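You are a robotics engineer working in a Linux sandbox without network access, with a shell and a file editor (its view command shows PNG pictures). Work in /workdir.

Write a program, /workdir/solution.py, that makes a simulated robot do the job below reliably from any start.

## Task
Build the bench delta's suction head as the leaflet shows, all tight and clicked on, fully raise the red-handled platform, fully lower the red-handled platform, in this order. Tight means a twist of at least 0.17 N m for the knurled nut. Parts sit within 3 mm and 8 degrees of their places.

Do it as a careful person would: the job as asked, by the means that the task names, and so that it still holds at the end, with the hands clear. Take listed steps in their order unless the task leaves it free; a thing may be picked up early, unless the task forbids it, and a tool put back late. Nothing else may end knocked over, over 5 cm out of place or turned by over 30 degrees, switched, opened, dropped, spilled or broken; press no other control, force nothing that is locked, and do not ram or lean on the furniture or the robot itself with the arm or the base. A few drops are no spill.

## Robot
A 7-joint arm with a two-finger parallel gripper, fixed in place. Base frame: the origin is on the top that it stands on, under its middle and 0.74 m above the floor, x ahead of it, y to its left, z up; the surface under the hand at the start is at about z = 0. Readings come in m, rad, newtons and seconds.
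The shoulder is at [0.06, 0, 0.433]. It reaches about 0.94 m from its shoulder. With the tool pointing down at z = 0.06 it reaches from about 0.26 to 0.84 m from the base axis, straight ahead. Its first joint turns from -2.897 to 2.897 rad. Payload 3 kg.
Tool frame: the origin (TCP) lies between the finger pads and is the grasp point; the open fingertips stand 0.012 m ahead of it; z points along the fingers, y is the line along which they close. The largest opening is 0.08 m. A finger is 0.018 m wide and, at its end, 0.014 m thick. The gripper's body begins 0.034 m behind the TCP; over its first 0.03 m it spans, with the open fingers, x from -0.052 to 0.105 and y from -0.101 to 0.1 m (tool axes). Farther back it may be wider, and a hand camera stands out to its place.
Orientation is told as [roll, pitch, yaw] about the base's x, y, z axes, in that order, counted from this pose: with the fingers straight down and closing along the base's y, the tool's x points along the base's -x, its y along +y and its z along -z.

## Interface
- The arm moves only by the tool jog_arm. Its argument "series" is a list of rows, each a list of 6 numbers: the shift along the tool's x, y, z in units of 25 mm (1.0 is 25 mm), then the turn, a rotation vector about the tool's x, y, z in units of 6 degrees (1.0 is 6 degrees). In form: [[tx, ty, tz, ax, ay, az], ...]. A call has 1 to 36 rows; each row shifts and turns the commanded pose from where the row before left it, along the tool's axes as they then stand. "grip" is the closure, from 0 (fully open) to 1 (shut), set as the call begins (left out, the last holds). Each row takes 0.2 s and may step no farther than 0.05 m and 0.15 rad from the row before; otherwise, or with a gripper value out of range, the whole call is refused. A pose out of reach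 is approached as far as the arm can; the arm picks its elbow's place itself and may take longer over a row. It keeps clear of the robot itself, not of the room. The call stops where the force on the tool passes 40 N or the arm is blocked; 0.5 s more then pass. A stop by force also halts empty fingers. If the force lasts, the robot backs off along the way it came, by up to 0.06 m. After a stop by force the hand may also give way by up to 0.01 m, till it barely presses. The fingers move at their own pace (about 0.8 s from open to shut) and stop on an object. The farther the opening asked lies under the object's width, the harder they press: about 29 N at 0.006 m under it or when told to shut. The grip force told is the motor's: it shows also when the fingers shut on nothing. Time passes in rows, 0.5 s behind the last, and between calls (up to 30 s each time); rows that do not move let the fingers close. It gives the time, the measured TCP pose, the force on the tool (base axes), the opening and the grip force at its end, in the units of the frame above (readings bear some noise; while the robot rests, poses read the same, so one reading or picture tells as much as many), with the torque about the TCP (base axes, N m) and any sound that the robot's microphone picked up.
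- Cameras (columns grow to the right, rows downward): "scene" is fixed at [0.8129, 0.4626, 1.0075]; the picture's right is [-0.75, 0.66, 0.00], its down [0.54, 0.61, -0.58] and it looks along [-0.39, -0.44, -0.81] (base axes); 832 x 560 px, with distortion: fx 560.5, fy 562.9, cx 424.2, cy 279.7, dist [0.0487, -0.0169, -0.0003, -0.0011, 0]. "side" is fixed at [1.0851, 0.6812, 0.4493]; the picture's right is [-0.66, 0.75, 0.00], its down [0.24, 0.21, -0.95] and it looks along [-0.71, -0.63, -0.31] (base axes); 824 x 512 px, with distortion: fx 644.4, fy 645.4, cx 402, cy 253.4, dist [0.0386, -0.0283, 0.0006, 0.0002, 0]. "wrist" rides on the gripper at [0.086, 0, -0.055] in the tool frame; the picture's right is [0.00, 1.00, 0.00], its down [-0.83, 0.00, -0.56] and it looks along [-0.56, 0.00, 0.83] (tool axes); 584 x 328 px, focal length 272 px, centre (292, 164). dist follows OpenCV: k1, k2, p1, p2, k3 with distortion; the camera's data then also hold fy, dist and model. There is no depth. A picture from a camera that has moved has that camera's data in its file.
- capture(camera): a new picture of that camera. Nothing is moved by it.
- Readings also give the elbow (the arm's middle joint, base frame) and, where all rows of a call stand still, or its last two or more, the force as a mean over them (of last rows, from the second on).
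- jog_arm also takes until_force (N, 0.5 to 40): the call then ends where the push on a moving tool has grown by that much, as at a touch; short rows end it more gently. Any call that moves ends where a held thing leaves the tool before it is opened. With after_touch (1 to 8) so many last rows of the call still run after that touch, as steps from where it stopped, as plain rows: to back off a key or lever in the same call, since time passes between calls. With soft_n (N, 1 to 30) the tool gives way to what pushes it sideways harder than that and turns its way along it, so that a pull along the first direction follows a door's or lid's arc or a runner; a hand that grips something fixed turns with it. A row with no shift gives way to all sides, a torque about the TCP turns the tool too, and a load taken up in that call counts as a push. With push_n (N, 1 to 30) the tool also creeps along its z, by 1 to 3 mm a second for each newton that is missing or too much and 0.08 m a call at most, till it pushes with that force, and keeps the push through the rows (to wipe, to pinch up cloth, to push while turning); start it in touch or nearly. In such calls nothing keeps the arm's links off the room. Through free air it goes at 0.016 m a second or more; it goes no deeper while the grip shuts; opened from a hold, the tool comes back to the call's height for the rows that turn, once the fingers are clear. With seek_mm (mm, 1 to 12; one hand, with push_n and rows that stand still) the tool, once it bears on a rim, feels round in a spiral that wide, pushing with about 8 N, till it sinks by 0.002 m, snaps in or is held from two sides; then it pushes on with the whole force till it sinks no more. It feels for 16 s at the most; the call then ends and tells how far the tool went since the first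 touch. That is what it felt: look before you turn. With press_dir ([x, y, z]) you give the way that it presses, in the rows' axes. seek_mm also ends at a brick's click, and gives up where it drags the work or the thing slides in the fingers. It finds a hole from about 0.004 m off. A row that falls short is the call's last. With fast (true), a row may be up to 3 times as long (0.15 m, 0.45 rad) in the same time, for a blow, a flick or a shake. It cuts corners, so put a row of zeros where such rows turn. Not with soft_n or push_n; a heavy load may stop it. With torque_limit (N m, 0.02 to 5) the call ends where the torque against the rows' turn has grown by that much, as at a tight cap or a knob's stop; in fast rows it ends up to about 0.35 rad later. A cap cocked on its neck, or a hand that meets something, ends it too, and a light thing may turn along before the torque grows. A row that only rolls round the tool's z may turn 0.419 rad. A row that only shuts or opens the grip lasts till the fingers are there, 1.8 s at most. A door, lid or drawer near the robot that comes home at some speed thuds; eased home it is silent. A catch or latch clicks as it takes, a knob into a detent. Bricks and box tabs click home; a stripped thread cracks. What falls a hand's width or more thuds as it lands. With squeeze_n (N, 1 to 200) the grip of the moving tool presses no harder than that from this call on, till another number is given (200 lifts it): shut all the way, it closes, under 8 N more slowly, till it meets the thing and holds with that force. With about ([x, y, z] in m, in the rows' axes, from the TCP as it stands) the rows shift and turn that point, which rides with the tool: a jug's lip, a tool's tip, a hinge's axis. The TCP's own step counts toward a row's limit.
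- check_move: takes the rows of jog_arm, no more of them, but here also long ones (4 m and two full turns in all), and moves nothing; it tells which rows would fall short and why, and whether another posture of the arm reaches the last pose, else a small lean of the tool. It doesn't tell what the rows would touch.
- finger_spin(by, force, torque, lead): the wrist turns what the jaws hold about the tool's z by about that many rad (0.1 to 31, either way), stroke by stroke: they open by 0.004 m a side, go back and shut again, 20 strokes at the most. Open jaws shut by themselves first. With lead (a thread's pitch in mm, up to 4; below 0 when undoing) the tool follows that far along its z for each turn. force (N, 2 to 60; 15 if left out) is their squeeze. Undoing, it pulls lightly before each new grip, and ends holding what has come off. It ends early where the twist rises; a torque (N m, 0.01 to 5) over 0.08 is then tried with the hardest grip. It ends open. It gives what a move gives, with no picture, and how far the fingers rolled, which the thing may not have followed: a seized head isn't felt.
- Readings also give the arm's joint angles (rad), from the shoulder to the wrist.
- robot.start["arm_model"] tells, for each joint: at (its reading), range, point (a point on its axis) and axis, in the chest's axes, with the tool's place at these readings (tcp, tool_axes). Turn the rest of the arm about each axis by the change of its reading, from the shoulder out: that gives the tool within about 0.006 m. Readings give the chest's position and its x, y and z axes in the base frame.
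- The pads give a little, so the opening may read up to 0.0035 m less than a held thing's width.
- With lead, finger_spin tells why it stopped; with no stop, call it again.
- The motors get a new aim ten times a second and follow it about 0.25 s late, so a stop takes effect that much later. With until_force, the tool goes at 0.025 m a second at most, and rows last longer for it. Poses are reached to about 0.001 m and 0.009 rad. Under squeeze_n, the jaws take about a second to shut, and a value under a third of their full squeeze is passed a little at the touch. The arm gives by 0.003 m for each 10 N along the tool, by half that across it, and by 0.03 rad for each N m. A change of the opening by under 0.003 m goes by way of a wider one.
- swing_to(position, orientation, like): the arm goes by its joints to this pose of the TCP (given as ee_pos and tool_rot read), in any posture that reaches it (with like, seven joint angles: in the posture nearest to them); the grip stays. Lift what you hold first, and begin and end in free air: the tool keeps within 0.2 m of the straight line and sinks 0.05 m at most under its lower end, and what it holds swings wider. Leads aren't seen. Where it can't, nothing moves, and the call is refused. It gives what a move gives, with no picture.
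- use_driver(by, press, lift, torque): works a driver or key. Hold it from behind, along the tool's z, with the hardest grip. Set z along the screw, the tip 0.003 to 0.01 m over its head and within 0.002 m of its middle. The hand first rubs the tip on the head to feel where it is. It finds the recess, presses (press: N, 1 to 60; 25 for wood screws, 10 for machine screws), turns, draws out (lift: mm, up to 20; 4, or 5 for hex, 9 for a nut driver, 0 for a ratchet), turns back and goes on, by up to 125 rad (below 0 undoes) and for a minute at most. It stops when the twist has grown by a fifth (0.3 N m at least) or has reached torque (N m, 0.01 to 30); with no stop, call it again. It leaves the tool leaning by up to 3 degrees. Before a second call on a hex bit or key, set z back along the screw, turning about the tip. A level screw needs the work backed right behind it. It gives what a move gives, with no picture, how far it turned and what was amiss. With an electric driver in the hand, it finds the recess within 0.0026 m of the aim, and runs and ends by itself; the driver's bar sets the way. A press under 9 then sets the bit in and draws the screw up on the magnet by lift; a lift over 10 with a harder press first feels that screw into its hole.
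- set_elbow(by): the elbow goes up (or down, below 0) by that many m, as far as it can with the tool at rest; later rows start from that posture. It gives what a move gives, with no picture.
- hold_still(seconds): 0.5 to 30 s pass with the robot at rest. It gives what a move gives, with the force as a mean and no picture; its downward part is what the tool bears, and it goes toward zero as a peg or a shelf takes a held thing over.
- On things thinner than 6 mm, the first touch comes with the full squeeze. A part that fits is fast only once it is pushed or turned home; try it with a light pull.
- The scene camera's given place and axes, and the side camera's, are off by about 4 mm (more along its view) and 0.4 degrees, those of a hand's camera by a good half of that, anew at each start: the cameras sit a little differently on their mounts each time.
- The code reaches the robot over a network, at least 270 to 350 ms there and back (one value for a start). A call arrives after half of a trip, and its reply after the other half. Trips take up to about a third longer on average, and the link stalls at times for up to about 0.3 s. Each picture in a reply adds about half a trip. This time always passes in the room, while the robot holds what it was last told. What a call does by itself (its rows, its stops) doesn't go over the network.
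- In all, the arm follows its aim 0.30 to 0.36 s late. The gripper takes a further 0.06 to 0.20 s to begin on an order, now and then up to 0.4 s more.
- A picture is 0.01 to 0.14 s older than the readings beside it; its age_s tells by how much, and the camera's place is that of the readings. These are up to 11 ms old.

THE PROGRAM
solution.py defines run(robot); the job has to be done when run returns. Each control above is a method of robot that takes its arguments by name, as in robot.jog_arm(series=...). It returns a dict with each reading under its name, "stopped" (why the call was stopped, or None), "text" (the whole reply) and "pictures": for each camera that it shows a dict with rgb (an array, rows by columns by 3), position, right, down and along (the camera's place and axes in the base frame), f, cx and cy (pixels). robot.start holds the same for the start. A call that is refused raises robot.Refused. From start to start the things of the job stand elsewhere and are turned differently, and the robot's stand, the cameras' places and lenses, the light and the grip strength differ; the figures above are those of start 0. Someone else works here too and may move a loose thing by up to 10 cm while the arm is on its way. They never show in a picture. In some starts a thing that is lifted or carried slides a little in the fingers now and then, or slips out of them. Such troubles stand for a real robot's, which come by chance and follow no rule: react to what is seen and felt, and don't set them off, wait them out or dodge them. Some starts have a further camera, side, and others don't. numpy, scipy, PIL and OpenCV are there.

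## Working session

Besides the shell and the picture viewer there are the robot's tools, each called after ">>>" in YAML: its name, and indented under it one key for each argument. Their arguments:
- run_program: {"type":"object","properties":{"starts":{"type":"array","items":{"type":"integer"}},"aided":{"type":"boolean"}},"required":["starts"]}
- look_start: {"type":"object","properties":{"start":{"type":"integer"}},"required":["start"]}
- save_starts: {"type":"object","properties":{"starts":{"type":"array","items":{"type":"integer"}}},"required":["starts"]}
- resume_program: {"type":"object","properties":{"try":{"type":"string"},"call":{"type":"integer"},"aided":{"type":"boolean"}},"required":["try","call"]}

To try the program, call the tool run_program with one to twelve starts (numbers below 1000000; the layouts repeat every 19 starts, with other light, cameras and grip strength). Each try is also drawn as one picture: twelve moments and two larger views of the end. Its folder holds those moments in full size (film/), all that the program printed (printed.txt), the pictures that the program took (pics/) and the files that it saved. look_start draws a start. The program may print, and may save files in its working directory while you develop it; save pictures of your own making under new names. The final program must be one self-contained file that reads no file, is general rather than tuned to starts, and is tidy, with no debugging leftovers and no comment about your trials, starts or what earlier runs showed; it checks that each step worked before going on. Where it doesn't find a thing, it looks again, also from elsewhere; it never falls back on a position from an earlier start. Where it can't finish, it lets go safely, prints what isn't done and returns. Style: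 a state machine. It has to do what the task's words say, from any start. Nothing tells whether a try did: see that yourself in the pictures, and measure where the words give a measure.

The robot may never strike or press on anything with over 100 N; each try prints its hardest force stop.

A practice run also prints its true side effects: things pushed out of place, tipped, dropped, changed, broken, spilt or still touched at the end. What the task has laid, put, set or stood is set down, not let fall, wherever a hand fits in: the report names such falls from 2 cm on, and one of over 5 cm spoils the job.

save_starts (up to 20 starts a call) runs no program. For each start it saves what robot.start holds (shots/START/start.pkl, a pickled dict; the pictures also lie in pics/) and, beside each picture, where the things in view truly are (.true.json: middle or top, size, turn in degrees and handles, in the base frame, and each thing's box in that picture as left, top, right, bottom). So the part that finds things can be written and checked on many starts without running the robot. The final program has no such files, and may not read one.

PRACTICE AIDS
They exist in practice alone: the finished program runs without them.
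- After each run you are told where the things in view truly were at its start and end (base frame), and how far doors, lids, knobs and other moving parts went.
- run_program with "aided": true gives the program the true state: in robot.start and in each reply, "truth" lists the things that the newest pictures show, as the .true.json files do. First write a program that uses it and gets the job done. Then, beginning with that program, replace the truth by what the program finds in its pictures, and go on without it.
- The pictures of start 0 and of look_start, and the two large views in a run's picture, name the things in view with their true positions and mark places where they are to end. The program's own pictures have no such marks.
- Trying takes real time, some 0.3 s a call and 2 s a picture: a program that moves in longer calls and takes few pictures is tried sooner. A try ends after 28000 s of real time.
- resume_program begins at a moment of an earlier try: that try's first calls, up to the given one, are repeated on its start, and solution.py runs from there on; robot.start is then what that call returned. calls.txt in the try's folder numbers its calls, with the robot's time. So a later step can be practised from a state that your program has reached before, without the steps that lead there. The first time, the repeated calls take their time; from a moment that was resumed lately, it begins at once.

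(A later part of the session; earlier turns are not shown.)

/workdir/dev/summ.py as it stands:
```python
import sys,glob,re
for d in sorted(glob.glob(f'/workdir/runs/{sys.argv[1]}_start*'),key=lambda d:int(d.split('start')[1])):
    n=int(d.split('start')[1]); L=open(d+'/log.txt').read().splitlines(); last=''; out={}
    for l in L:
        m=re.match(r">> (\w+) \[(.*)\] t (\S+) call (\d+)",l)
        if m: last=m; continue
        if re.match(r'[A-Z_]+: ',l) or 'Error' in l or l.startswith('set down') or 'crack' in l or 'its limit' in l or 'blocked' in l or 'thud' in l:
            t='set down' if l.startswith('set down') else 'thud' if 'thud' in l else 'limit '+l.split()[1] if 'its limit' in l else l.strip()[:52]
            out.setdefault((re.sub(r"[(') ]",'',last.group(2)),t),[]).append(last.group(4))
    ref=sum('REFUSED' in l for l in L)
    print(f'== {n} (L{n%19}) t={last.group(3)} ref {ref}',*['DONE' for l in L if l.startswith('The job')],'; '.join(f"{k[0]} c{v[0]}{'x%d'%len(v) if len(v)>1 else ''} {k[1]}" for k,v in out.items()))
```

```bash
cd /workdir/dev && python summ.py 022 | cut -c1-900
```

```text
== 21 (L2) t=2136.8 ref 7 DONE filter,2 c179 set down; nut,1 c300 MOUNT: the part slipped out of the fingers; nut,2 c471 TIGHTEN: the nut is not tight on its seat
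== 24 (L5) t=2237.7 ref 0 DONE filter,2 c167x2 set down; cup,2 c583 set down
== 25 (L6) t=2306.0 ref 0 DONE nut,2 c319 set down; nut,2 c337 PICK: the nut is no longer where it was; muffler,3 c395x3 set down
== 26 (L7) t=2484.6 ref 3 DONE filter,1 c140 set down; cup,2 c450x2 set down
== 28 (L9) t=3009.8 ref 32 nut,3 c201 PICK: no free way to the next place; nut,3 c208x2 PICK: the fingers met something beside the part
== 30 (L11) t=3014.8 ref 0 nut,2 c299x2 PICK: no free way to the next place; nut,2 c602 SET_DOWN: the part slipped out of the fingers
== 31 (L12) t=1751.7 ref 3 DONE nut,0 c234 TIGHTEN: the nut is not tight on its seat; nut,2 c316 TIGHTEN: the nut is not tight on its seat
== 32 (L13) t=1840.8 ref 1 DONE 
== 33 (L14) t=1823.7 ref 0 DONE cup,2 c423 set down
== 34 (L15) t=566.9 ref 0 filter,1 c124 PICK: no free way to the next place; filter,2 c174x8 PICK: no free way to the next place
== 36 (L17) t=2100.7 ref 4 DONE nut,3 c201 TIGHTEN: the nut is not tight on its seat; nut,0 c246x2 TIGHTEN: the nut is not tight on its seat
== 37 (L18) t=3000.8 ref 1 filter,1 c132 limit jog_arm; nut,2 c297 PICK: no free way to the next place
```

```bash
cd /workdir/runs && grep -h "^over seat\|^pressed" 022_start{21,24,31,33}/log.txt | sed -e 's/over seat \[\(.*\)\] /\1 -> /' | awk '{m=0; for(i=1;i<=NF-2;i++) if($i>m) m=$i; if ($1=="pressed") printf "[%s %s] ", $2,$3; else printf "%s/%s ", m,$NF} END {print ""}'; grep -c "^pressed" 022_*/log.txt; tail -42 022_start31/log.txt | cut -c1-200
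```

```text
0.71/-0.6 0.63/-0.6 0.75/0.3 0.69/-0.3 0.71/1.3 0.71/-0.4 0.65/7.6 0.63/-0.1 0.57/7.4 0.61/-0.3 0.56/8.2 0.52/2.6 [nut 1.2] 0.9/4.6 0.56/2.3 0.56/0.1 0.72/-0.2 0.82/-0.4 0.77/-0.2 0.81/-0.3 0.71/-0.2 0.65/-0.3 0.74/1.1 0.77/1.1 0.75/0.2 0.71/1.1 0.66/7.4 0.53/0.6 0.66/7.6 0.53/-0.1 0.6/7.3 0.6/-0.1 0.48/9.8 [nut 8.8] 0.62/0.4 0.26/0.3 [muffler 1.5] 0.72/0.1 0.84/-0.1 0.8/-0.3 0.75/0.2 0.71/-0.2 0.74/0.1 0.71/-0.2 0.71/0.0 0.7/0.9 0.57/7.9 0.59/0.3 0.74/4.3 0.52/-0.2 0.48/-0.0 0.67/7.3 0.55/-0.0 0.63/8.3 0.6/2.4 0.59/1.9 0.7/0.4 0.69/0.8 0.85/0.0 0.82/-0.2 0.73/-0.4 0.67/-0.5 0.7/0.5 0.69/0.1 0.72/0.5 0.73/1.1 0.59/7.9 0.54/2.2 0.65/7.5 0.63/-0.3 0.57/7.3 0.62/0.1 0.67/7.6 0.56/0.3 0.36/0.2 [muffler 1.2] 0.84/0.1 0.79/-0.2 0.85/0.1 
022_start21/log.txt:1
022_start24/log.txt:2
022_start25/log.txt:1
022_start26/log.txt:0
022_start28/log.txt:0
022_start30/log.txt:0
022_start31/log.txt:0
022_start32/log.txt:1
022_start33/log.txt:1
022_start34/log.txt:0
022_start36/log.txt:1
022_start37/log.txt:0
platform [0.87 0.79] [array([0.2, 0.5]), array([0.2, 0.6])]
   #383 jog_arm {'until_force': 6} stopped in row 9: the force on the tool changed by as much as was asked; the commanded pos snap [0.4047, -0.3155, 0.2053] [-3.5, -0.2, 2.3] 0.0274
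  mount sunk 8.9 of 9.0 aside [-0.9  0.4] True [-3.5, -0.2, 2.3]
  mount sunk 8.9 of 9.0 aside [-0.9  0.4] True [-3.5, -0.2, 2.3]
>> CHECK [('cup', 0)] t 1616.7 call 385
over seat [0.67 0.69 0.67 0.37 0.27 0.33 0.34 0.32 0.24] 0.8
>> FETCH [('cup', 1)] t 1616.7 call 386
examine cup 1 [(0.85, array([ 0.5958, -0.5418,  0.0247]), 0)]
examine cup 2 [(0.79, array([ 0.5959, -0.5411,  0.0216]), 0)]
>> PICK [('cup', 1)] t 1626.5 call 391
hover 0.8 [ 0.4 -0.5  0. ] lean 0 opening 0.012 tips 0.012
>> MOUNT [('cup', 1)] t 1648.9 call 401
in hand [0.71 0.68] [(array([-0.3, -0.2, -0. ]), 0.3), (array([ 0.3, -0.2, -0.9]), 2.0)]
platform [0.92 0.84] [array([0.1, 0. ]), array([0.1, 0. ])]
   #406 jog_arm {'until_force': 6} stopped in row 9: the force on the tool changed by as much as was asked; the commanded pos snap [0.4295, -0.2303, 0.203] [2.0, 0.9, -0.7] 0.0271
  mount sunk 9.4 of 9.0 aside [ 0.3 -0. ] True [2.0, 0.9, -0.7]
  mount sunk 9.4 of 9.0 aside [ 0.3 -0. ] True [2.0, 0.9, -0.7]
>> CHECK [('cup', 1)] t 1664.6 call 408
over seat [0.85 0.76 0.22 0.28 0.2  0.18 0.24 0.18 0.16] 0.0
>> FETCH [('cup', 2)] t 1664.6 call 409
examine cup 1 [(0.25, array([ 0.3275, -0.5315,  0.0164]), 32)]
>> FETCH [('cup', 2)] t 1671.0 call 413
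examine cup 1 [(0.84, array([ 0.4725, -0.5916,  0.0161]), 0)]
examine cup 2 [(0.77, array([ 0.4722, -0.5913,  0.0138]), 0)]
>> PICK [('cup', 2)] t 1679.9 call 417
hover 0.82 [-0.3 -0.3  0. ] lean 0 opening 0.012 tips 0.0041
>> MOUNT [('cup', 2)] t 1698.3 call 427
in hand [0.73 0.72] [(array([-0.2, -0.1, -0.2]), 0.3), (array([ 0.7, -0.1, -1.3]), 2.0)]
platform [0.88 0.74] [array([-0.2, -0.2]), array([ 1.3, -2.9])]
   #434 jog_arm {'until_force': 6} stopped in row 9: the force on the tool changed by as much as was asked; the commanded pos snap [0.3418, -0.2519, 0.2029] [-1.1, 1.2, 3.2] 0.0271
  mount sunk 9.3 of 9.0 aside [-0.4 -0. ] True [-1.1, 1.2, 3.2]
  mount sunk 9.3 of 9.0 aside [-0.4 -0. ] True [-1.1, 1.2, 3.2]
>> CHECK [('cup', 2)] t 1716.9 call 436
over seat [0.82 0.76 0.22 0.23 0.2  0.22 0.2  0.25 0.21] -0.2
>> RAISE [] t 1716.9 call 437
platform [0.97 0.89] [array([ 0. , -0.1]), array([ 0. , -0.1])]
handle 0.0158 [ 0.  0. -1.] [-2.2, 3.7, 2.0]
rise 0.060200000000000004
>> LOWER [] t 1743.6 call 449
left -0.00010000000000001674
>> PARK [] t 1751.7 call 452
The job is done.
```

```bash
cd /workdir; ls; wc -l src/*.py; ls dev; ls runs | tail -20
```

```text
dev
pics
runs
shots
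solution.py
src
start0
v
   98 src/a_geometry.py
  176 src/b_shapes.py
  256 src/c_vision.py
   93 src/d_kinematics.py
   74 src/e_terrain.py
  257 src/f_arm.py
   62 src/g_finding.py
  149 src/h_parts.py
  158 src/i_bench.py
  130 src/j_looking.py
  368 src/k_handling.py
  221 src/z_job.py
 2042 total
__pycache__
build.py
collect.py
common.py
data.py
devrun.py
ed.py
fake.py
fit1.py
geo.py
kin_numeric_old.py
lib.py
mech.py
mont.py
rd.py
rect.py
summ.py
t1.py
t10.py
t11.py
t12.py
t13.py
t14.py
t15.py
t16.py
t17.py
t18.py
t19.py
t2.py
t20.py
t21.py
t22.py
t23.py
t24.py
t3.py
t30.py
t31.py
t32.py
t33.py
t34.py
t35.py
t36.py
t37.py
t38.py
t39.py
t4.py
t40.py
t41.py
t42.py
t5.py
t6.py
t7.py
t8.py
t9.py
tap.py
viz.py
018_start32
018_start33
018_start34
018_start36
018_start37
019_start0
020_start31
021_start36
022_start21
022_start24
022_start25
022_start26
022_start28
022_start30
022_start31
022_start32
022_start33
022_start34
022_start36
022_start37
```

```bash
cd /workdir; cat src/z_job.py
```

```text
from k_handling import *  #dev

# ----------------------------------------------------------------------- job

CENTRE = 3
STEPS = ([("gasket", CENTRE), ("manifold", CENTRE), ("ejector", CENTRE)] + [("filter", stud) for stud in range(3)]
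         + [("nut", stud) for stud in (CENTRE, 0, 1, 2)] + [("muffler", CENTRE)] + [("cup", stud) for stud in range(3)])
SEARCHES = ((0.22, 0.3), (2.0, 0.36), (2.0, 0.28))      # radius and camera height
PATIENCE = 16                                           # setbacks allowed within one step
TIME_LIMIT = 3000


class State(enum.Enum):
    SURVEY = "survey"
    MEASURE = "measure"
    FETCH = "fetch"
    SEARCH = "search"
    PICK = "pick"
    SET_DOWN = "set_down"
    MOUNT = "mount"
    CHECK = "check"
    TIGHTEN = "tighten"
    RAISE = "raise_platform"
    LOWER = "lower_platform"
    GIVE_UP = "give_up"
    PARK = "park"
    DONE = None


class Job:
    """The state machine. Each state is a method that returns the next state."""

    def __init__(self, robot):
        self.robot = robot
        self.arm = Arm(robot)
        self.bench = Bench(self.arm.kin.shoulder)
        self.scout = Scout(self.arm, self.bench)
        self.hand = Hand(self.arm, self.bench, self.scout)
        self.steps = list(STEPS)
        self.strokes = ["raise the platform", "lower the platform"]
        self.part = None            # the part to be picked up next
        self.site = None            # where a part was last seen or lost
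        self.over = None            # how far the last part stands over its seat
        self.low = None             # the TCP's height with the handle down
        self.setbacks = self.searches = self.misfits = 0

    def run(self):
        state = State.SURVEY
        while state is not State.DONE:
            note(">>", state.name, self.steps[:1], "t", self.arm.reading["time_s"], "call", getattr(self.robot, "n", ""))  #dev
            try:
                state = getattr(self, state.value)()
            except (Trouble, self.robot.Refused) as trouble:
                print(f"{state.name}: {trouble}")
                state = self.recover(state, trouble)
            spent = self.setbacks > PATIENCE or self.arm.reading["time_s"] > TIME_LIMIT and self.steps
            if spent and state not in (State.PARK, State.DONE):
                state = State.GIVE_UP

    def recover(self, state, trouble):
        """The state in which to go on after a trouble."""
        self.setbacks += 1
        if state is State.PARK:
            return State.DONE
        if state is State.GIVE_UP:
            return State.PARK
        if isinstance(trouble, PlatformLost):
            return State.MEASURE
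        if isinstance(trouble, Slipped) or isinstance(trouble, Gone) and state in (State.CHECK, State.TIGHTEN):
            self.site, self.searches = self.arm.pose.p, 0
            at_stud = flat(self.site - self.bench.stud_top(self.steps[0][1])) < 0.04
            return State.CHECK if at_stud and state is State.MOUNT else State.SEARCH
        if state is State.TIGHTEN:
            return State.CHECK
        if state is State.PICK:
            if isinstance(trouble, NoWay):
                self.bench.rule_out(self.part.kind, self.part.pose.p)
            return State.FETCH
        if state is State.MOUNT:
            self.misfits += 1
            return State.SET_DOWN if isinstance(trouble, NoWay) or self.misfits % 3 == 0 else State.MOUNT
        return state

    def onward(self):
        """The state for what is to be done next."""
        if self.hand.holding:
            return State.MOUNT
        return State.FETCH if self.steps else State.RAISE

    def step_done(self):
        self.bench.enter(*self.steps.pop(0))
        self.setbacks = self.searches = self.misfits = 0
        return self.onward()

    def survey(self):
        """Finds the table, the delta and the leaflet."""
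        bench, pictures = self.bench, self.robot.start["pictures"]
        views = [View(pictures[camera]) for camera in ("scene", "side") if camera in pictures]
        views.append(self.arm.view(pictures["wrist"]) if self.setbacks == 0 else self.arm.look())
        for view in views:
            bench.note_table(view)
        bench.platform = find_platform(views + bench.overviews)
        bench.leaflet = find_leaflet(views, bench.plan, bench.on_table)
        near, radius = (self.arm.pose.p, 2.0) if bench.platform is None else (bench.platform.p, 0.58)
        close = list(self.scout.sweep(near, radius, 0.4 + 0.03 * self.setbacks, 120))
        bench.platform = find_platform(close) or bench.platform
        bench.leaflet = find_leaflet(views + close, bench.plan, bench.on_table)
        if bench.platform is None or bench.leaflet is None and self.setbacks < 2:
            raise Trouble("the delta or the leaflet was not found")
        bench.surveyed = True
        return State.MEASURE

    def measure(self):
        """Measures the platform closely; where that has failed, it is looked for anew."""
        bench = self.bench
        if self.setbacks:
            views = list(self.scout.sweep(bench.platform.p, 0.2, 0.36, 20))
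            bench.platform = find_platform(views) or bench.platform
        self.scout.calibrate()
        if not bench.sighted:
            for view in bench.overviews:
                bench.note_parts(view)
        return self.onward()

    def fetch(self):
        """Looks closely at the likeliest sighting of the part that is needed."""
        kind = self.steps[0][0]
        places = [place for _, other, place in self.bench.sighted if other == kind]
        if not places:
            return State.SEARCH
        self.site = places[0]
        try:
            self.part = self.scout.examine(kind, places[0])
        except NoWay:
            self.part = None
        if self.part is None:
            self.bench.rule_out(kind, places[0])
            return State.FETCH
        return State.PICK

    def search(self):
        """Looks over the table again: first where a part was last, then everywhere."""
        if self.searches >= len(SEARCHES):
            return State.GIVE_UP
        bench, kind = self.bench, self.steps[0][0]
        radius, height = SEARCHES[self.searches]
        self.searches += 1
        bench.ruled_out = bench.ruled_out * (radius < 1)
        for view in self.scout.sweep(bench.platform.p if self.site is None else self.site, radius, height, 30):
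            if any(other == kind and doubt < 0.8 for doubt, other, _ in bench.note_parts(view)) and radius > 1:
                self.searches -= 1
                self.setbacks += 1
                break
        return State.FETCH

    def pick(self):
        self.hand.pick(self.part)
        return State.MOUNT if self.part.upright else State.SET_DOWN

    def set_down(self):
        """Puts the part down to take it anew."""
        self.setbacks += 1
        self.bench.sighted.insert(0, (0.0, self.hand.kind, self.hand.set_down()))
        return State.FETCH

    def mount(self):
        self.hand.mount(self.steps[0][1])
        return State.CHECK

    def check(self):
        """Makes sure that the part is on its seat, or a nut on its thread."""
        kind, stud = self.steps[0]
        allowed = ON_SEAT + (THREAD_START - SEATS["nut"]) * (kind == "nut")
        self.over = self.hand.over_seat(kind, stud, allowed)
        if self.over > allowed:
            raise Trouble(f"the {kind} hangs too high on its stud")
        return State.TIGHTEN if kind == "nut" else self.step_done()

    def tighten(self):
        self.hand.tighten(self.steps[0][1], self.over)
        return self.step_done()

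    def raise_platform(self):
        if self.low is None:
            self.hand.take_handle()
            self.low = self.arm.pose.p[2]
        rise = self.hand.move_platform(1) - self.low
        note("rise", rise)  #dev
        if rise < STROKE - 0.003:
            raise Trouble("the platform stopped short of the top")
        self.strokes.pop(0)
        return State.LOWER

    def lower_platform(self):
        left = self.hand.move_platform(-1) - self.low
        note("left", left)  #dev
        if left > 0.002:
            raise Trouble("the platform stopped short of the bottom")
        self.arm.shift(-UP * 0.001)
        self.strokes.pop(0)
        return State.PARK

    def give_up(self):
        self.setbacks = 0
        if self.hand.holding:
            self.hand.set_down()
        return State.PARK

    def park(self):
        """Lets go, takes the hand clear and tells how far the job has got."""
        todo = [f"mount a {kind}" for kind, _ in self.steps] + self.strokes
        print("Not done: " + ", ".join(todo) if todo else "The job is done.")
        if self.hand.holding:
            self.arm.feel(self.arm.aim.shifted(-UP * self.arm.pose.p[2]), 3, 0.02)
        self.hand.release()
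        self.arm.feel(self.arm.aim.shifted(UP * max(0.02, 0.32 - self.arm.pose.p[2])), 10, 0.01)
        return State.DONE


def run(robot):
    Job(robot).run()
```

```bash
cd /workdir; cat src/k_handling.py
```

```text
from j_looking import *  #dev

# ------------------------------------------------------------------ handling

FINGERTIPS = {"gasket": -0.0005, "manifold": 0.0045, "ejector": 0.002, "filter": 0.002,
              "nut": 0.0035, "muffler": 0.004, "cup": 0.0045}      # their height over the part's foot
CLICKING = ("muffler", "cup")
EITHER_WAY_UP = ("filter", "ejector")
LEANS = np.radians(np.arange(-45, 31, 5))
STAR_GRIP = 0.027           # how far out a star's arm is gripped
THREAD_START = 0.038        # where the foot of a loose nut rests, over the platform
THREAD_PITCH = 1.25
ON_SEAT = 0.0025
NUT_TORQUE = 0.26
HANDLE_WIDTH = 0.016
STROKE = 0.06               # the platform's whole way up


def grip_width(kind):
    return 2 * (Star.ARM_HALF_WIDTH if is_star(kind) else SHAPES[kind].radius)


def lean_cost(lean):
    return 4 * abs(lean) + 0.5 * (lean != 0)


def tip_depth(R):
    """How far the lowest corner of the fingertips lies under the TCP."""
    return 0.012 * abs(R[2, 2]) + 0.009 * abs(R[2, 0])


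def setting_costs(kind, axis):
    """For each lean, how poorly a part ends that is set down with this axis in the tool frame.

    Near enough to upright it rights itself; failing that it had best lie on its side.
    """
    shape = SHAPES[kind]
    tilts = np.array([angle_between(tool_axes(0, lean) @ axis, UP) for lean in LEANS])
    if kind in EITHER_WAY_UP:
        tilts = np.minimum(tilts, np.pi - tilts)
    steady = 0.2 if is_star(kind) else 0.65 * np.arctan(shape.radii[0] / (0.55 * shape.height))
    return np.where(tilts < steady, tilts / steady, 4 + 3 * np.abs(tilts - np.pi / 2)) + 0.5 * LEANS ** 2


def star_grasps(part):
    """Across one of its arms."""
    for arm, side, lean in itertools.product(STUD_ANGLES - STUD_ANGLES[0], (0, np.pi), LEANS):
        R = part.pose.R @ tool_axes(arm + side, lean)
        for out, penalty in ((STAR_GRIP, 0.0), (STAR_GRIP + 0.008, 1.0)):
            foot = part.pose.world(out * heading(arm) - UP * part.shape.height / 2)
            tool = Pose(foot + UP * (FINGERTIPS[part.kind] + tip_depth(R)), R)
            yield penalty + lean_cost(lean), tool, grip_width(part.kind)


def standing_grasps(part):
    """From any side; one that is upside down is taken so that it can be laid on its side."""
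    foot = part.pose.p + UP * (FINGERTIPS[part.kind] - part.shape.height / 2)
    for lean in LEANS:
        penalty = lean_cost(lean) if part.upright else setting_costs(part.kind, part.pose.axis @ tool_axes(0, lean)).min()
        for yaw, aside in itertools.product(YAWS, (0.0, -0.004, 0.004)):
            R = tool_axes(yaw, lean)
            tool = Pose(foot + aside * heading(yaw) + UP * tip_depth(R), R)
            yield penalty + 400 * abs(aside), tool, grip_width(part.kind)


def lying_grasps(part):
    """Round the middle, so that it can be stood up; failing that from any side, to take it elsewhere."""
    shape, pose = part.shape, part.pose
    foot = pose.p + UP * (0.0015 - shape.rest_height(pose.tilt))
    for side, lean in itertools.product((0, np.pi), LEANS):
        R = tool_axes(bearing(pose.axis) + side, lean)
        tool = Pose(foot + 0.2 * shape.height * pose.axis * vec(1, 1, 0) + UP * tip_depth(R), R)
        yield setting_costs(part.kind, pose.axis @ R).min() + 0.5 * lean ** 2, tool, grip_width(part.kind)
    for skew, lean in itertools.product(YAWS, LEANS[1::2]):
        R = tool_axes(bearing(pose.axis) + skew, lean)
        across = shape.hull() @ pose.R.T @ R[:, 1]
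        tool = Pose(foot + R[:, 1] * (across.min() + across.max()) / 2 + UP * tip_depth(R), R)
        yield 4.5 + abs(np.sin(2 * skew)) + abs(lean), tool, np.ptp(across)


def grasps(part):
    """The ways to close on a part, each as (penalty, tool pose, width), the best first."""
    ways = star_grasps if is_star(part.kind) else standing_grasps if part.standing else lying_grasps
    return sorted(ways(part), key=lambda grasp: grasp[0])


class Hand:
    """Picks parts up, sets them down and mounts them, and works the platform's handle."""

    def __init__(self, arm, bench, scout):
        self.arm, self.bench, self.scout = arm, bench, scout
        self.kind = None        # of the part that was picked up last
        self.grasp = None       # its pose in the tool frame
        self.misses = []        # tool poses at which a grasp has failed

    @property
    def holding(self):
        return len(self.arm.load) > 0

    def hold(self, kind, grasp):
        self.kind, self.grasp = kind, grasp
        self.arm.load = grasp.world(SHAPES[kind].hull()[::3])

    def release(self):
        self.arm.load = self.arm.load[:0]
        self.arm.grip(min(self.arm.gap + 0.012, 0.08))

    def past_load(self, view):
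        """A view with the held part left out."""
        return view.without([(view.tool @ self.grasp).world(piece) for piece in SHAPES[self.kind].pieces()])

    # ---- taking

    def grasp_options(self, part):
        """The grasps that the ground and the arm allow, as take_up needs them."""
        arm, bench = self.arm, self.bench
        ground, terrain = bench.ground(part.pose.p, part.views + bench.overviews, part), bench.terrain()
        highest = part.pose.p[2] + (max(0.0, part.shape.height / 2 - 0.004) if part.standing else -0.003)
        options, least = [], np.inf
        for penalty, tool, width in grasps(part):
            if penalty + 0.4 > least:
                break
            penalty += 2 * sum(flat(miss.p - tool.p) < 0.01 and abs(miss.R[:, 1] @ tool.R[:, 1]) > 0.85
                               for miss in self.misses)
            for spare, margin, tight in ((0.012, 0.002, 0.0), (0.007, 0.002, 0.5), (0.005, 0.0, 2.0)):
                gaps = (width, width + spare)
                lack = ground.lack(tool, gaps, margin)
                raised = tool.shifted(UP * lack)
                if penalty + tight < least and (lack == 0 or raised.p[2] - tip_depth(tool.R) < highest):
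                    crowded = ground.lack(raised, gaps, 0.006) > 0.002
                    cost, q = arm.approach(raised, terrain, 0.05)
                    cost += penalty + tight + 0.4 * crowded + 80 * lack
                    options.append((cost, q, (raised, *gaps)))
                    least = min(least, cost)
        return options

    def pick(self, part):
        arm, kind = self.arm, part.kind
        tool, width, opening = arm.take_up(self.grasp_options(part), self.bench.terrain())
        arm.grip(opening)
        if arm.pose.p[2] - tool.p[2] > 0.06:
            arm.feel(tool.shifted(UP * 0.05), 6, 0.01)
        view = arm.look()
        pose = fit(part.shape, part.pose, [view], vec(0.002, 0.002, 0, 0, 0, 0.02 * is_star(kind)), (4, 3, 2, 1.5))
        note("hover", round(merit(kind, pose, [view]), 2), np.round((pose.p - part.pose.p) * 1000, 1), "lean", round(np.degrees(angle_between(tool.axis, -UP))), "opening", round(opening - width, 3), "tips", round(tool.p[2] - tip_depth(tool.R), 4))  #dev
        if merit(kind, pose, [view]) < 0.3:
            self.bench.note_parts(view)
            raise Gone(f"the {kind} is no longer where it was")
        grasp = tool.inverse() @ part.pose
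        tool = pose @ grasp.inverse()
        self.misses.append(tool)
        above = tool.shifted(UP * (part.shape.height + 0.004))
        if arm.feel(above) > 0.006:
            raise Trouble("the hand met something on its way down")
        arm.reach(above)
        if arm.feel(tool, 4, 0.003) > 0.003:
            raise Trouble("the fingers met something beside the part")
        if arm.stopped:
            arm.shift(UP * 0.001)
        grasp = grasp.shifted(-tool.local(arm.pose.p) * vec(1, 0, 1))
        arm.grip(0)
        if not 0.55 * width < arm.gap < width + 0.002:
            arm.grip(opening)
            raise Gone(f"the fingers did not close on the {kind}")
        self.misses.pop()
        self.hold(kind, grasp)
        self.bench.forget(part.pose.p, part.shape.radius)
        arm.shift(UP * 0.025, 0.006)

    def check_grasp(self, view):
        """Measures how the part sits in the fingers now."""
        shape, start = SHAPES[self.kind], view.tool @ self.grasp
        pivot, hinge = view.tool.world(UP * 0.007), view.tool.R[:, 1]
        slid = [Pose(pivot + turn(hinge * angle) @ (start.p - pivot) - UP * drop, turn(hinge * angle) @ start.R)
                for drop in np.arange(-0.002, 0.011, 0.001) for angle in np.radians(np.arange(-24, 25, 3))]
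        slid = max(slid, key=lambda pose: view.agreement(*view.trace(shape, pose)[1:], 1.0).mean())
        star = is_star(self.kind)
        poses = [fit(shape, start, [view], vec(0.0007, 0.0004, 0.0007, 0.005 * star, 0.01, 0.01 * star), (3, 2, 1.5), view.tool.R),
                 fit(shape, slid, [view], vec(0.001, 0.0004, 0.002, 0.01 * star, 0.05, 0.02 * star), (4, 3, 2, 1.5), view.tool.R)]
        shares = [support(shape, pose, [view])[0] - 0.08 * i for i, pose in enumerate(poses)]
        note("in hand", np.round(shares, 2), [(np.round(view.tool.R.T @ (pose.p - start.p) * 1000, 1), round(np.degrees(angle_between(pose.axis, start.axis)), 1)) for pose in poses])  #dev
        if max(shares) > 0.3:
            self.hold(self.kind, view.tool.inverse() @ poses[np.argmax(shares)])

    # ---- setting down

    def setting_options(self, spot, ground):
        arm, shape, terrain = self.arm, SHAPES[self.kind], self.bench.terrain()
        hull, costs = self.grasp.world(shape.hull()), setting_costs(self.kind, self.grasp.axis)
        options = []
        for i in np.argsort(costs)[:3]:
            for yaw in YAWS:
                R = tool_axes(yaw, LEANS[i])
                tool = Pose(spot - R @ self.grasp.p * vec(1, 1, 0), R)
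                tool.p[2] = self.bench.level + max(tip_depth(R), -(hull @ R[2]).min())
                lack = ground.lack(tool, (arm.gap, arm.gap + 0.012), 0.006)
                if lack < 0.004 and ground.clearance(tool.world(hull), 0.012).min() > -0.002:
                    cost, q = arm.approach(tool, terrain, 0.04)
                    options.append((cost + costs[i] + 80 * lack, q, tool))
        return options

    def set_down(self):
        """Sets the held part down on the bare table, as upright as it can; gives the place."""
        arm, bench = self.arm, self.bench
        for _, spot in zip(range(5), bench.free_spots(arm.pose.p, SHAPES[self.kind].radius)):
            try:
                view = self.scout.look_at(spot, 0.26, np.radians(-22))
                self.check_grasp(view)
                ground = bench.ground(spot, [self.past_load(view)] + bench.overviews)
                tool = arm.take_up(self.setting_options(spot, ground), bench.terrain())
            except NoWay:
                continue
            arm.feel(tool.shifted(UP * 0.008))
            left = arm.feel(tool.shifted(-UP * 0.004), 2.5, 0.001)
            note("set down", np.round(spot, 3), "left", round(left, 4), "lean", round(np.degrees(angle_between(tool.axis, -UP))), "tilt", round(np.degrees((tool @ self.grasp).tilt)))  #dev
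            if left < 0.016:
                arm.shift(UP * 0.0007)
                place = (arm.pose @ self.grasp).p
                self.release()
                arm.shift(UP * 0.03, 0.006)
                return place
        raise NoWay("no free place to set the part down")

    # ---- mounting

    def over_stud(self, stud, yaw):
        """The tool's pose with the held part's foot on the stud's tip."""
        top = self.bench.stud_top(stud) + UP * SHAPES[self.kind].height / 2
        return Pose(top, self.bench.platform.R @ turn_z(yaw)) @ self.grasp.inverse()

    @property
    def free_slide(self):
        """How far the held part may be left to slide on by itself, where the hand doesn't fit in."""
        return {"gasket": 0.024, "manifold": 0.02, "ejector": 0.015, "filter": 0.015, "nut": 0.008}.get(self.kind, 0.0)

    def mounting_options(self, stud, depth):
        arm, bench = self.arm, self.bench
        near, terrain = bench.terrain(bench.platform.p, 0.25, 0.002, floor=0.0), bench.terrain()
        gap = max(arm.gap, 0.02)
        options = []
        for yaw in STUD_ANGLES if is_star(self.kind) else YAWS:
            home = self.over_stud(stud, yaw).shifted(-UP * depth)
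            lack = near.lack(home, (gap, gap + 0.012))
            if lack <= self.free_slide:
                cost, q = arm.approach(home.shifted(UP * lack), terrain, depth - lack + 0.018, 1.7 * (self.kind == "nut"))
                options.append((cost + 40 * lack, q, yaw))
        return options

    def seek(self, push):
        """Feels for the hole, and pushes the part on."""
        down = (-UP @ self.arm.pose.R).tolist()
        self.arm.call("jog_arm", series=[STILL] * 3, push_n=push, seek_mm=4, press_dir=down)

    def is_fast(self):
        """Tries the held part with a light pull."""
        return self.arm.feel(self.arm.aim.shifted(UP * 0.005), 3, 0.001) > 0.0025

    def mount(self, stud):
        """Puts the held part on its stud, and lets go only once it is well on."""
        arm, bench, kind = self.arm, self.bench, self.kind
        depth = STUD_LENGTH - (THREAD_START if kind == "nut" else SEATS[kind])
        yaw = arm.take_up(self.mounting_options(stud, depth), bench.terrain())
        view = arm.look()
        self.check_grasp(view)
        self.scout.check_platform(self.past_load(view))
        top = self.over_stud(stud, yaw)
        near, gap = bench.terrain(bench.platform.p, 0.25, 0.002, floor=0.0), max(arm.gap, 0.02)
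        lack = near.lack(top.shifted(-UP * depth), (gap, gap + 0.012))
        if lack > self.free_slide + 0.004:
            raise NoWay(f"the hand doesn't fit as it holds the {kind}")
        arm.reach(top.shifted(UP * 0.004))
        arm.clicked = False

        def home():
            note("  mount", "sunk", round((top.p[2] - arm.pose.p[2]) * 1000, 1), "of", round((depth - lack) * 1000, 1), "aside", np.round((arm.pose.p - top.p)[:2] * 1000, 1), arm.clicked, arm.reading["wrist_force"])  #dev
            return arm.clicked if kind in CLICKING else top.p[2] - arm.pose.p[2] > depth - max(lack + 0.002, 0.005)

        arm.feel(top.shifted(-UP * (depth + 0.003)), 6, 0.002)
        if not home():
            self.seek(12 if kind in CLICKING else 8)
        if not (home() or kind in CLICKING and arm.pose.p[2] < top.p[2] - 0.005 and self.is_fast()):
            arm.jog(Pose(vec(*arm.pose.p[:2], top.p[2] + 0.015), arm.pose.R), 0.004, until_force=15)
            raise Trouble(f"the {kind} did not go home on its stud")
        self.release()
        arm.jog(Pose(vec(*arm.pose.p[:2], top.p[2] + 0.02), arm.pose.R), 0.008, until_force=6)

    def press(self, kind, stud):
        """Presses on a part's top with the fingertips; gives how far it then stands over its seat."""
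        arm, terrain, seat = self.arm, self.bench.terrain(), self.bench.platform @ seat_of(kind, stud)
        top = seat.shifted(UP * (SHAPES[kind].height / 2 + 0.012))
        tools = [top @ Pose(STAR_GRIP * is_star(kind) * heading(yaw), tool_axes(yaw + side))
                 for yaw in (YAWS[::8] if is_star(kind) else YAWS[:12]) for side in (0, np.pi)]
        tool = arm.take_up([(*arm.approach(tool, terrain, 0.02), tool) for tool in tools], terrain)
        arm.grip(2 * STUD_RADIUS + 0.004)
        hover = arm.aim
        arm.reach(Pose(vec(*tool.p[:2], hover.p[2]), tool.R))
        arm.feel(tool.shifted(-UP * 0.005), 12 if kind in CLICKING else 5, 0.002)
        over = arm.pose.p[2] - tool.p[2]
        note("pressed", kind, round(over * 1000, 1))  #dev
        arm.feel(hover, 10)
        if over < -0.0035:
            raise Gone(f"there is no {kind} on the stud")
        return over

    def over_seat(self, kind, stud, allowed):
        """How far a part stands over its seat: by sight, and by touch where that leaves doubt."""
        seen = self.scout.over_seat(kind, stud, self.arm.look())
        return seen if seen <= allowed else self.press(kind, stud)

    def tighten(self, stud, over):
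        """Spins a nut that stands so far over its seat down its stud, and tightens it."""
        arm, bench, opening = self.arm, self.bench, grip_width("nut") + 0.012
        terrain = bench.terrain()
        hover = bench.stud_top(stud) + UP * 0.027
        tools = [Pose(hover, tool_axes(yaw)) for yaw in np.append(facing(arm.pose), YAWS)]
        options = [(*arm.posture([tool, tool.shifted(-UP * 0.04)], terrain, 1.7), tool) for tool in tools]
        tool = arm.take_up(options, terrain)
        arm.grip(opening)
        arm.reach(tool)
        grip = tool.shifted(UP * (bench.platform.p[2] + SEATS["nut"] + over + FINGERTIPS["nut"] + 0.0125 - hover[2]))
        if arm.feel(grip, 4, 0.003) > 0.003:
            raise Trouble("the fingers met something beside the nut")
        while arm.pose.p[2] > grip.p[2] - over - 0.003:
            before = arm.pose.p[2]
            arm.call("finger_spin", by=float(np.clip(31 - 3000 * (grip.p[2] - before), 10, 31)), force=15,
                     torque=NUT_TORQUE, lead=THREAD_PITCH)
            note("spin", {k: v for k, v in arm.reading.items() if k in ("stopped", "fingers rolled", "strokes", "ee_pos", "tool_rot", "heard")})  #dev
            if arm.stopped or arm.pose.p[2] > before - 0.0005:
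                break
        tight = "torque asked for" in arm.stopped
        arm.grip(opening)
        arm.feel(Pose(vec(*arm.pose.p[:2], hover[2]), arm.pose.R), 6, 0.008)
        if not tight or self.over_seat("nut", stud, ON_SEAT) > ON_SEAT:
            raise Trouble("the nut is not tight on its seat")

    # ---- the platform

    def take_handle(self):
        arm, bench = self.arm, self.bench
        self.scout.check_platform(self.scout.look_at(bench.platform.p + UP * 0.02, 0.22, np.radians(-20)))
        near, terrain = bench.terrain(bench.platform.p, 0.3, 0.002, floor=0.0, handle=False), bench.terrain()
        opening = HANDLE_WIDTH + 0.016
        options = []
        for yaw in (0, np.pi):
            for lean in LEANS[1::2]:
                tool = bench.platform @ Pose(HANDLE + vec(0.002, 0, 0.006), tool_axes(yaw, lean))
                if near.lack(tool, (HANDLE_WIDTH, opening), 0.004) == 0:
                    cost, q = arm.approach(tool, terrain, STROKE + 0.01)
                    options.append((cost + abs(lean), q, tool))
        tool = arm.take_up(options, terrain)
        arm.grip(opening)
        arm.feel(tool.shifted(UP * 0.025))
        arm.reach(tool.shifted(UP * 0.025))
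        if arm.feel(tool, 4, 0.003) > 0.003:
            raise Trouble("the fingers met something beside the handle")
        arm.grip(0)
        note("handle", arm.gap, np.round(tool.axis, 2), arm.reading["wrist_force"])  #dev
        if abs(arm.gap - HANDLE_WIDTH) > 0.005:
            arm.grip(opening)
            raise Trouble("the fingers did not close on the handle")

    def move_platform(self, way):
        """Takes the held handle up (1) or down (-1) to its stop; gives the TCP's height there."""
        arm = self.arm
        for force in (7, 10):
            if arm.feel(arm.aim.shifted(UP * way * (STROKE + 0.01)), force, 0.003) < 0.004:
                raise Trouble("the handle has left the fingers")
        return arm.pose.p[2]
```

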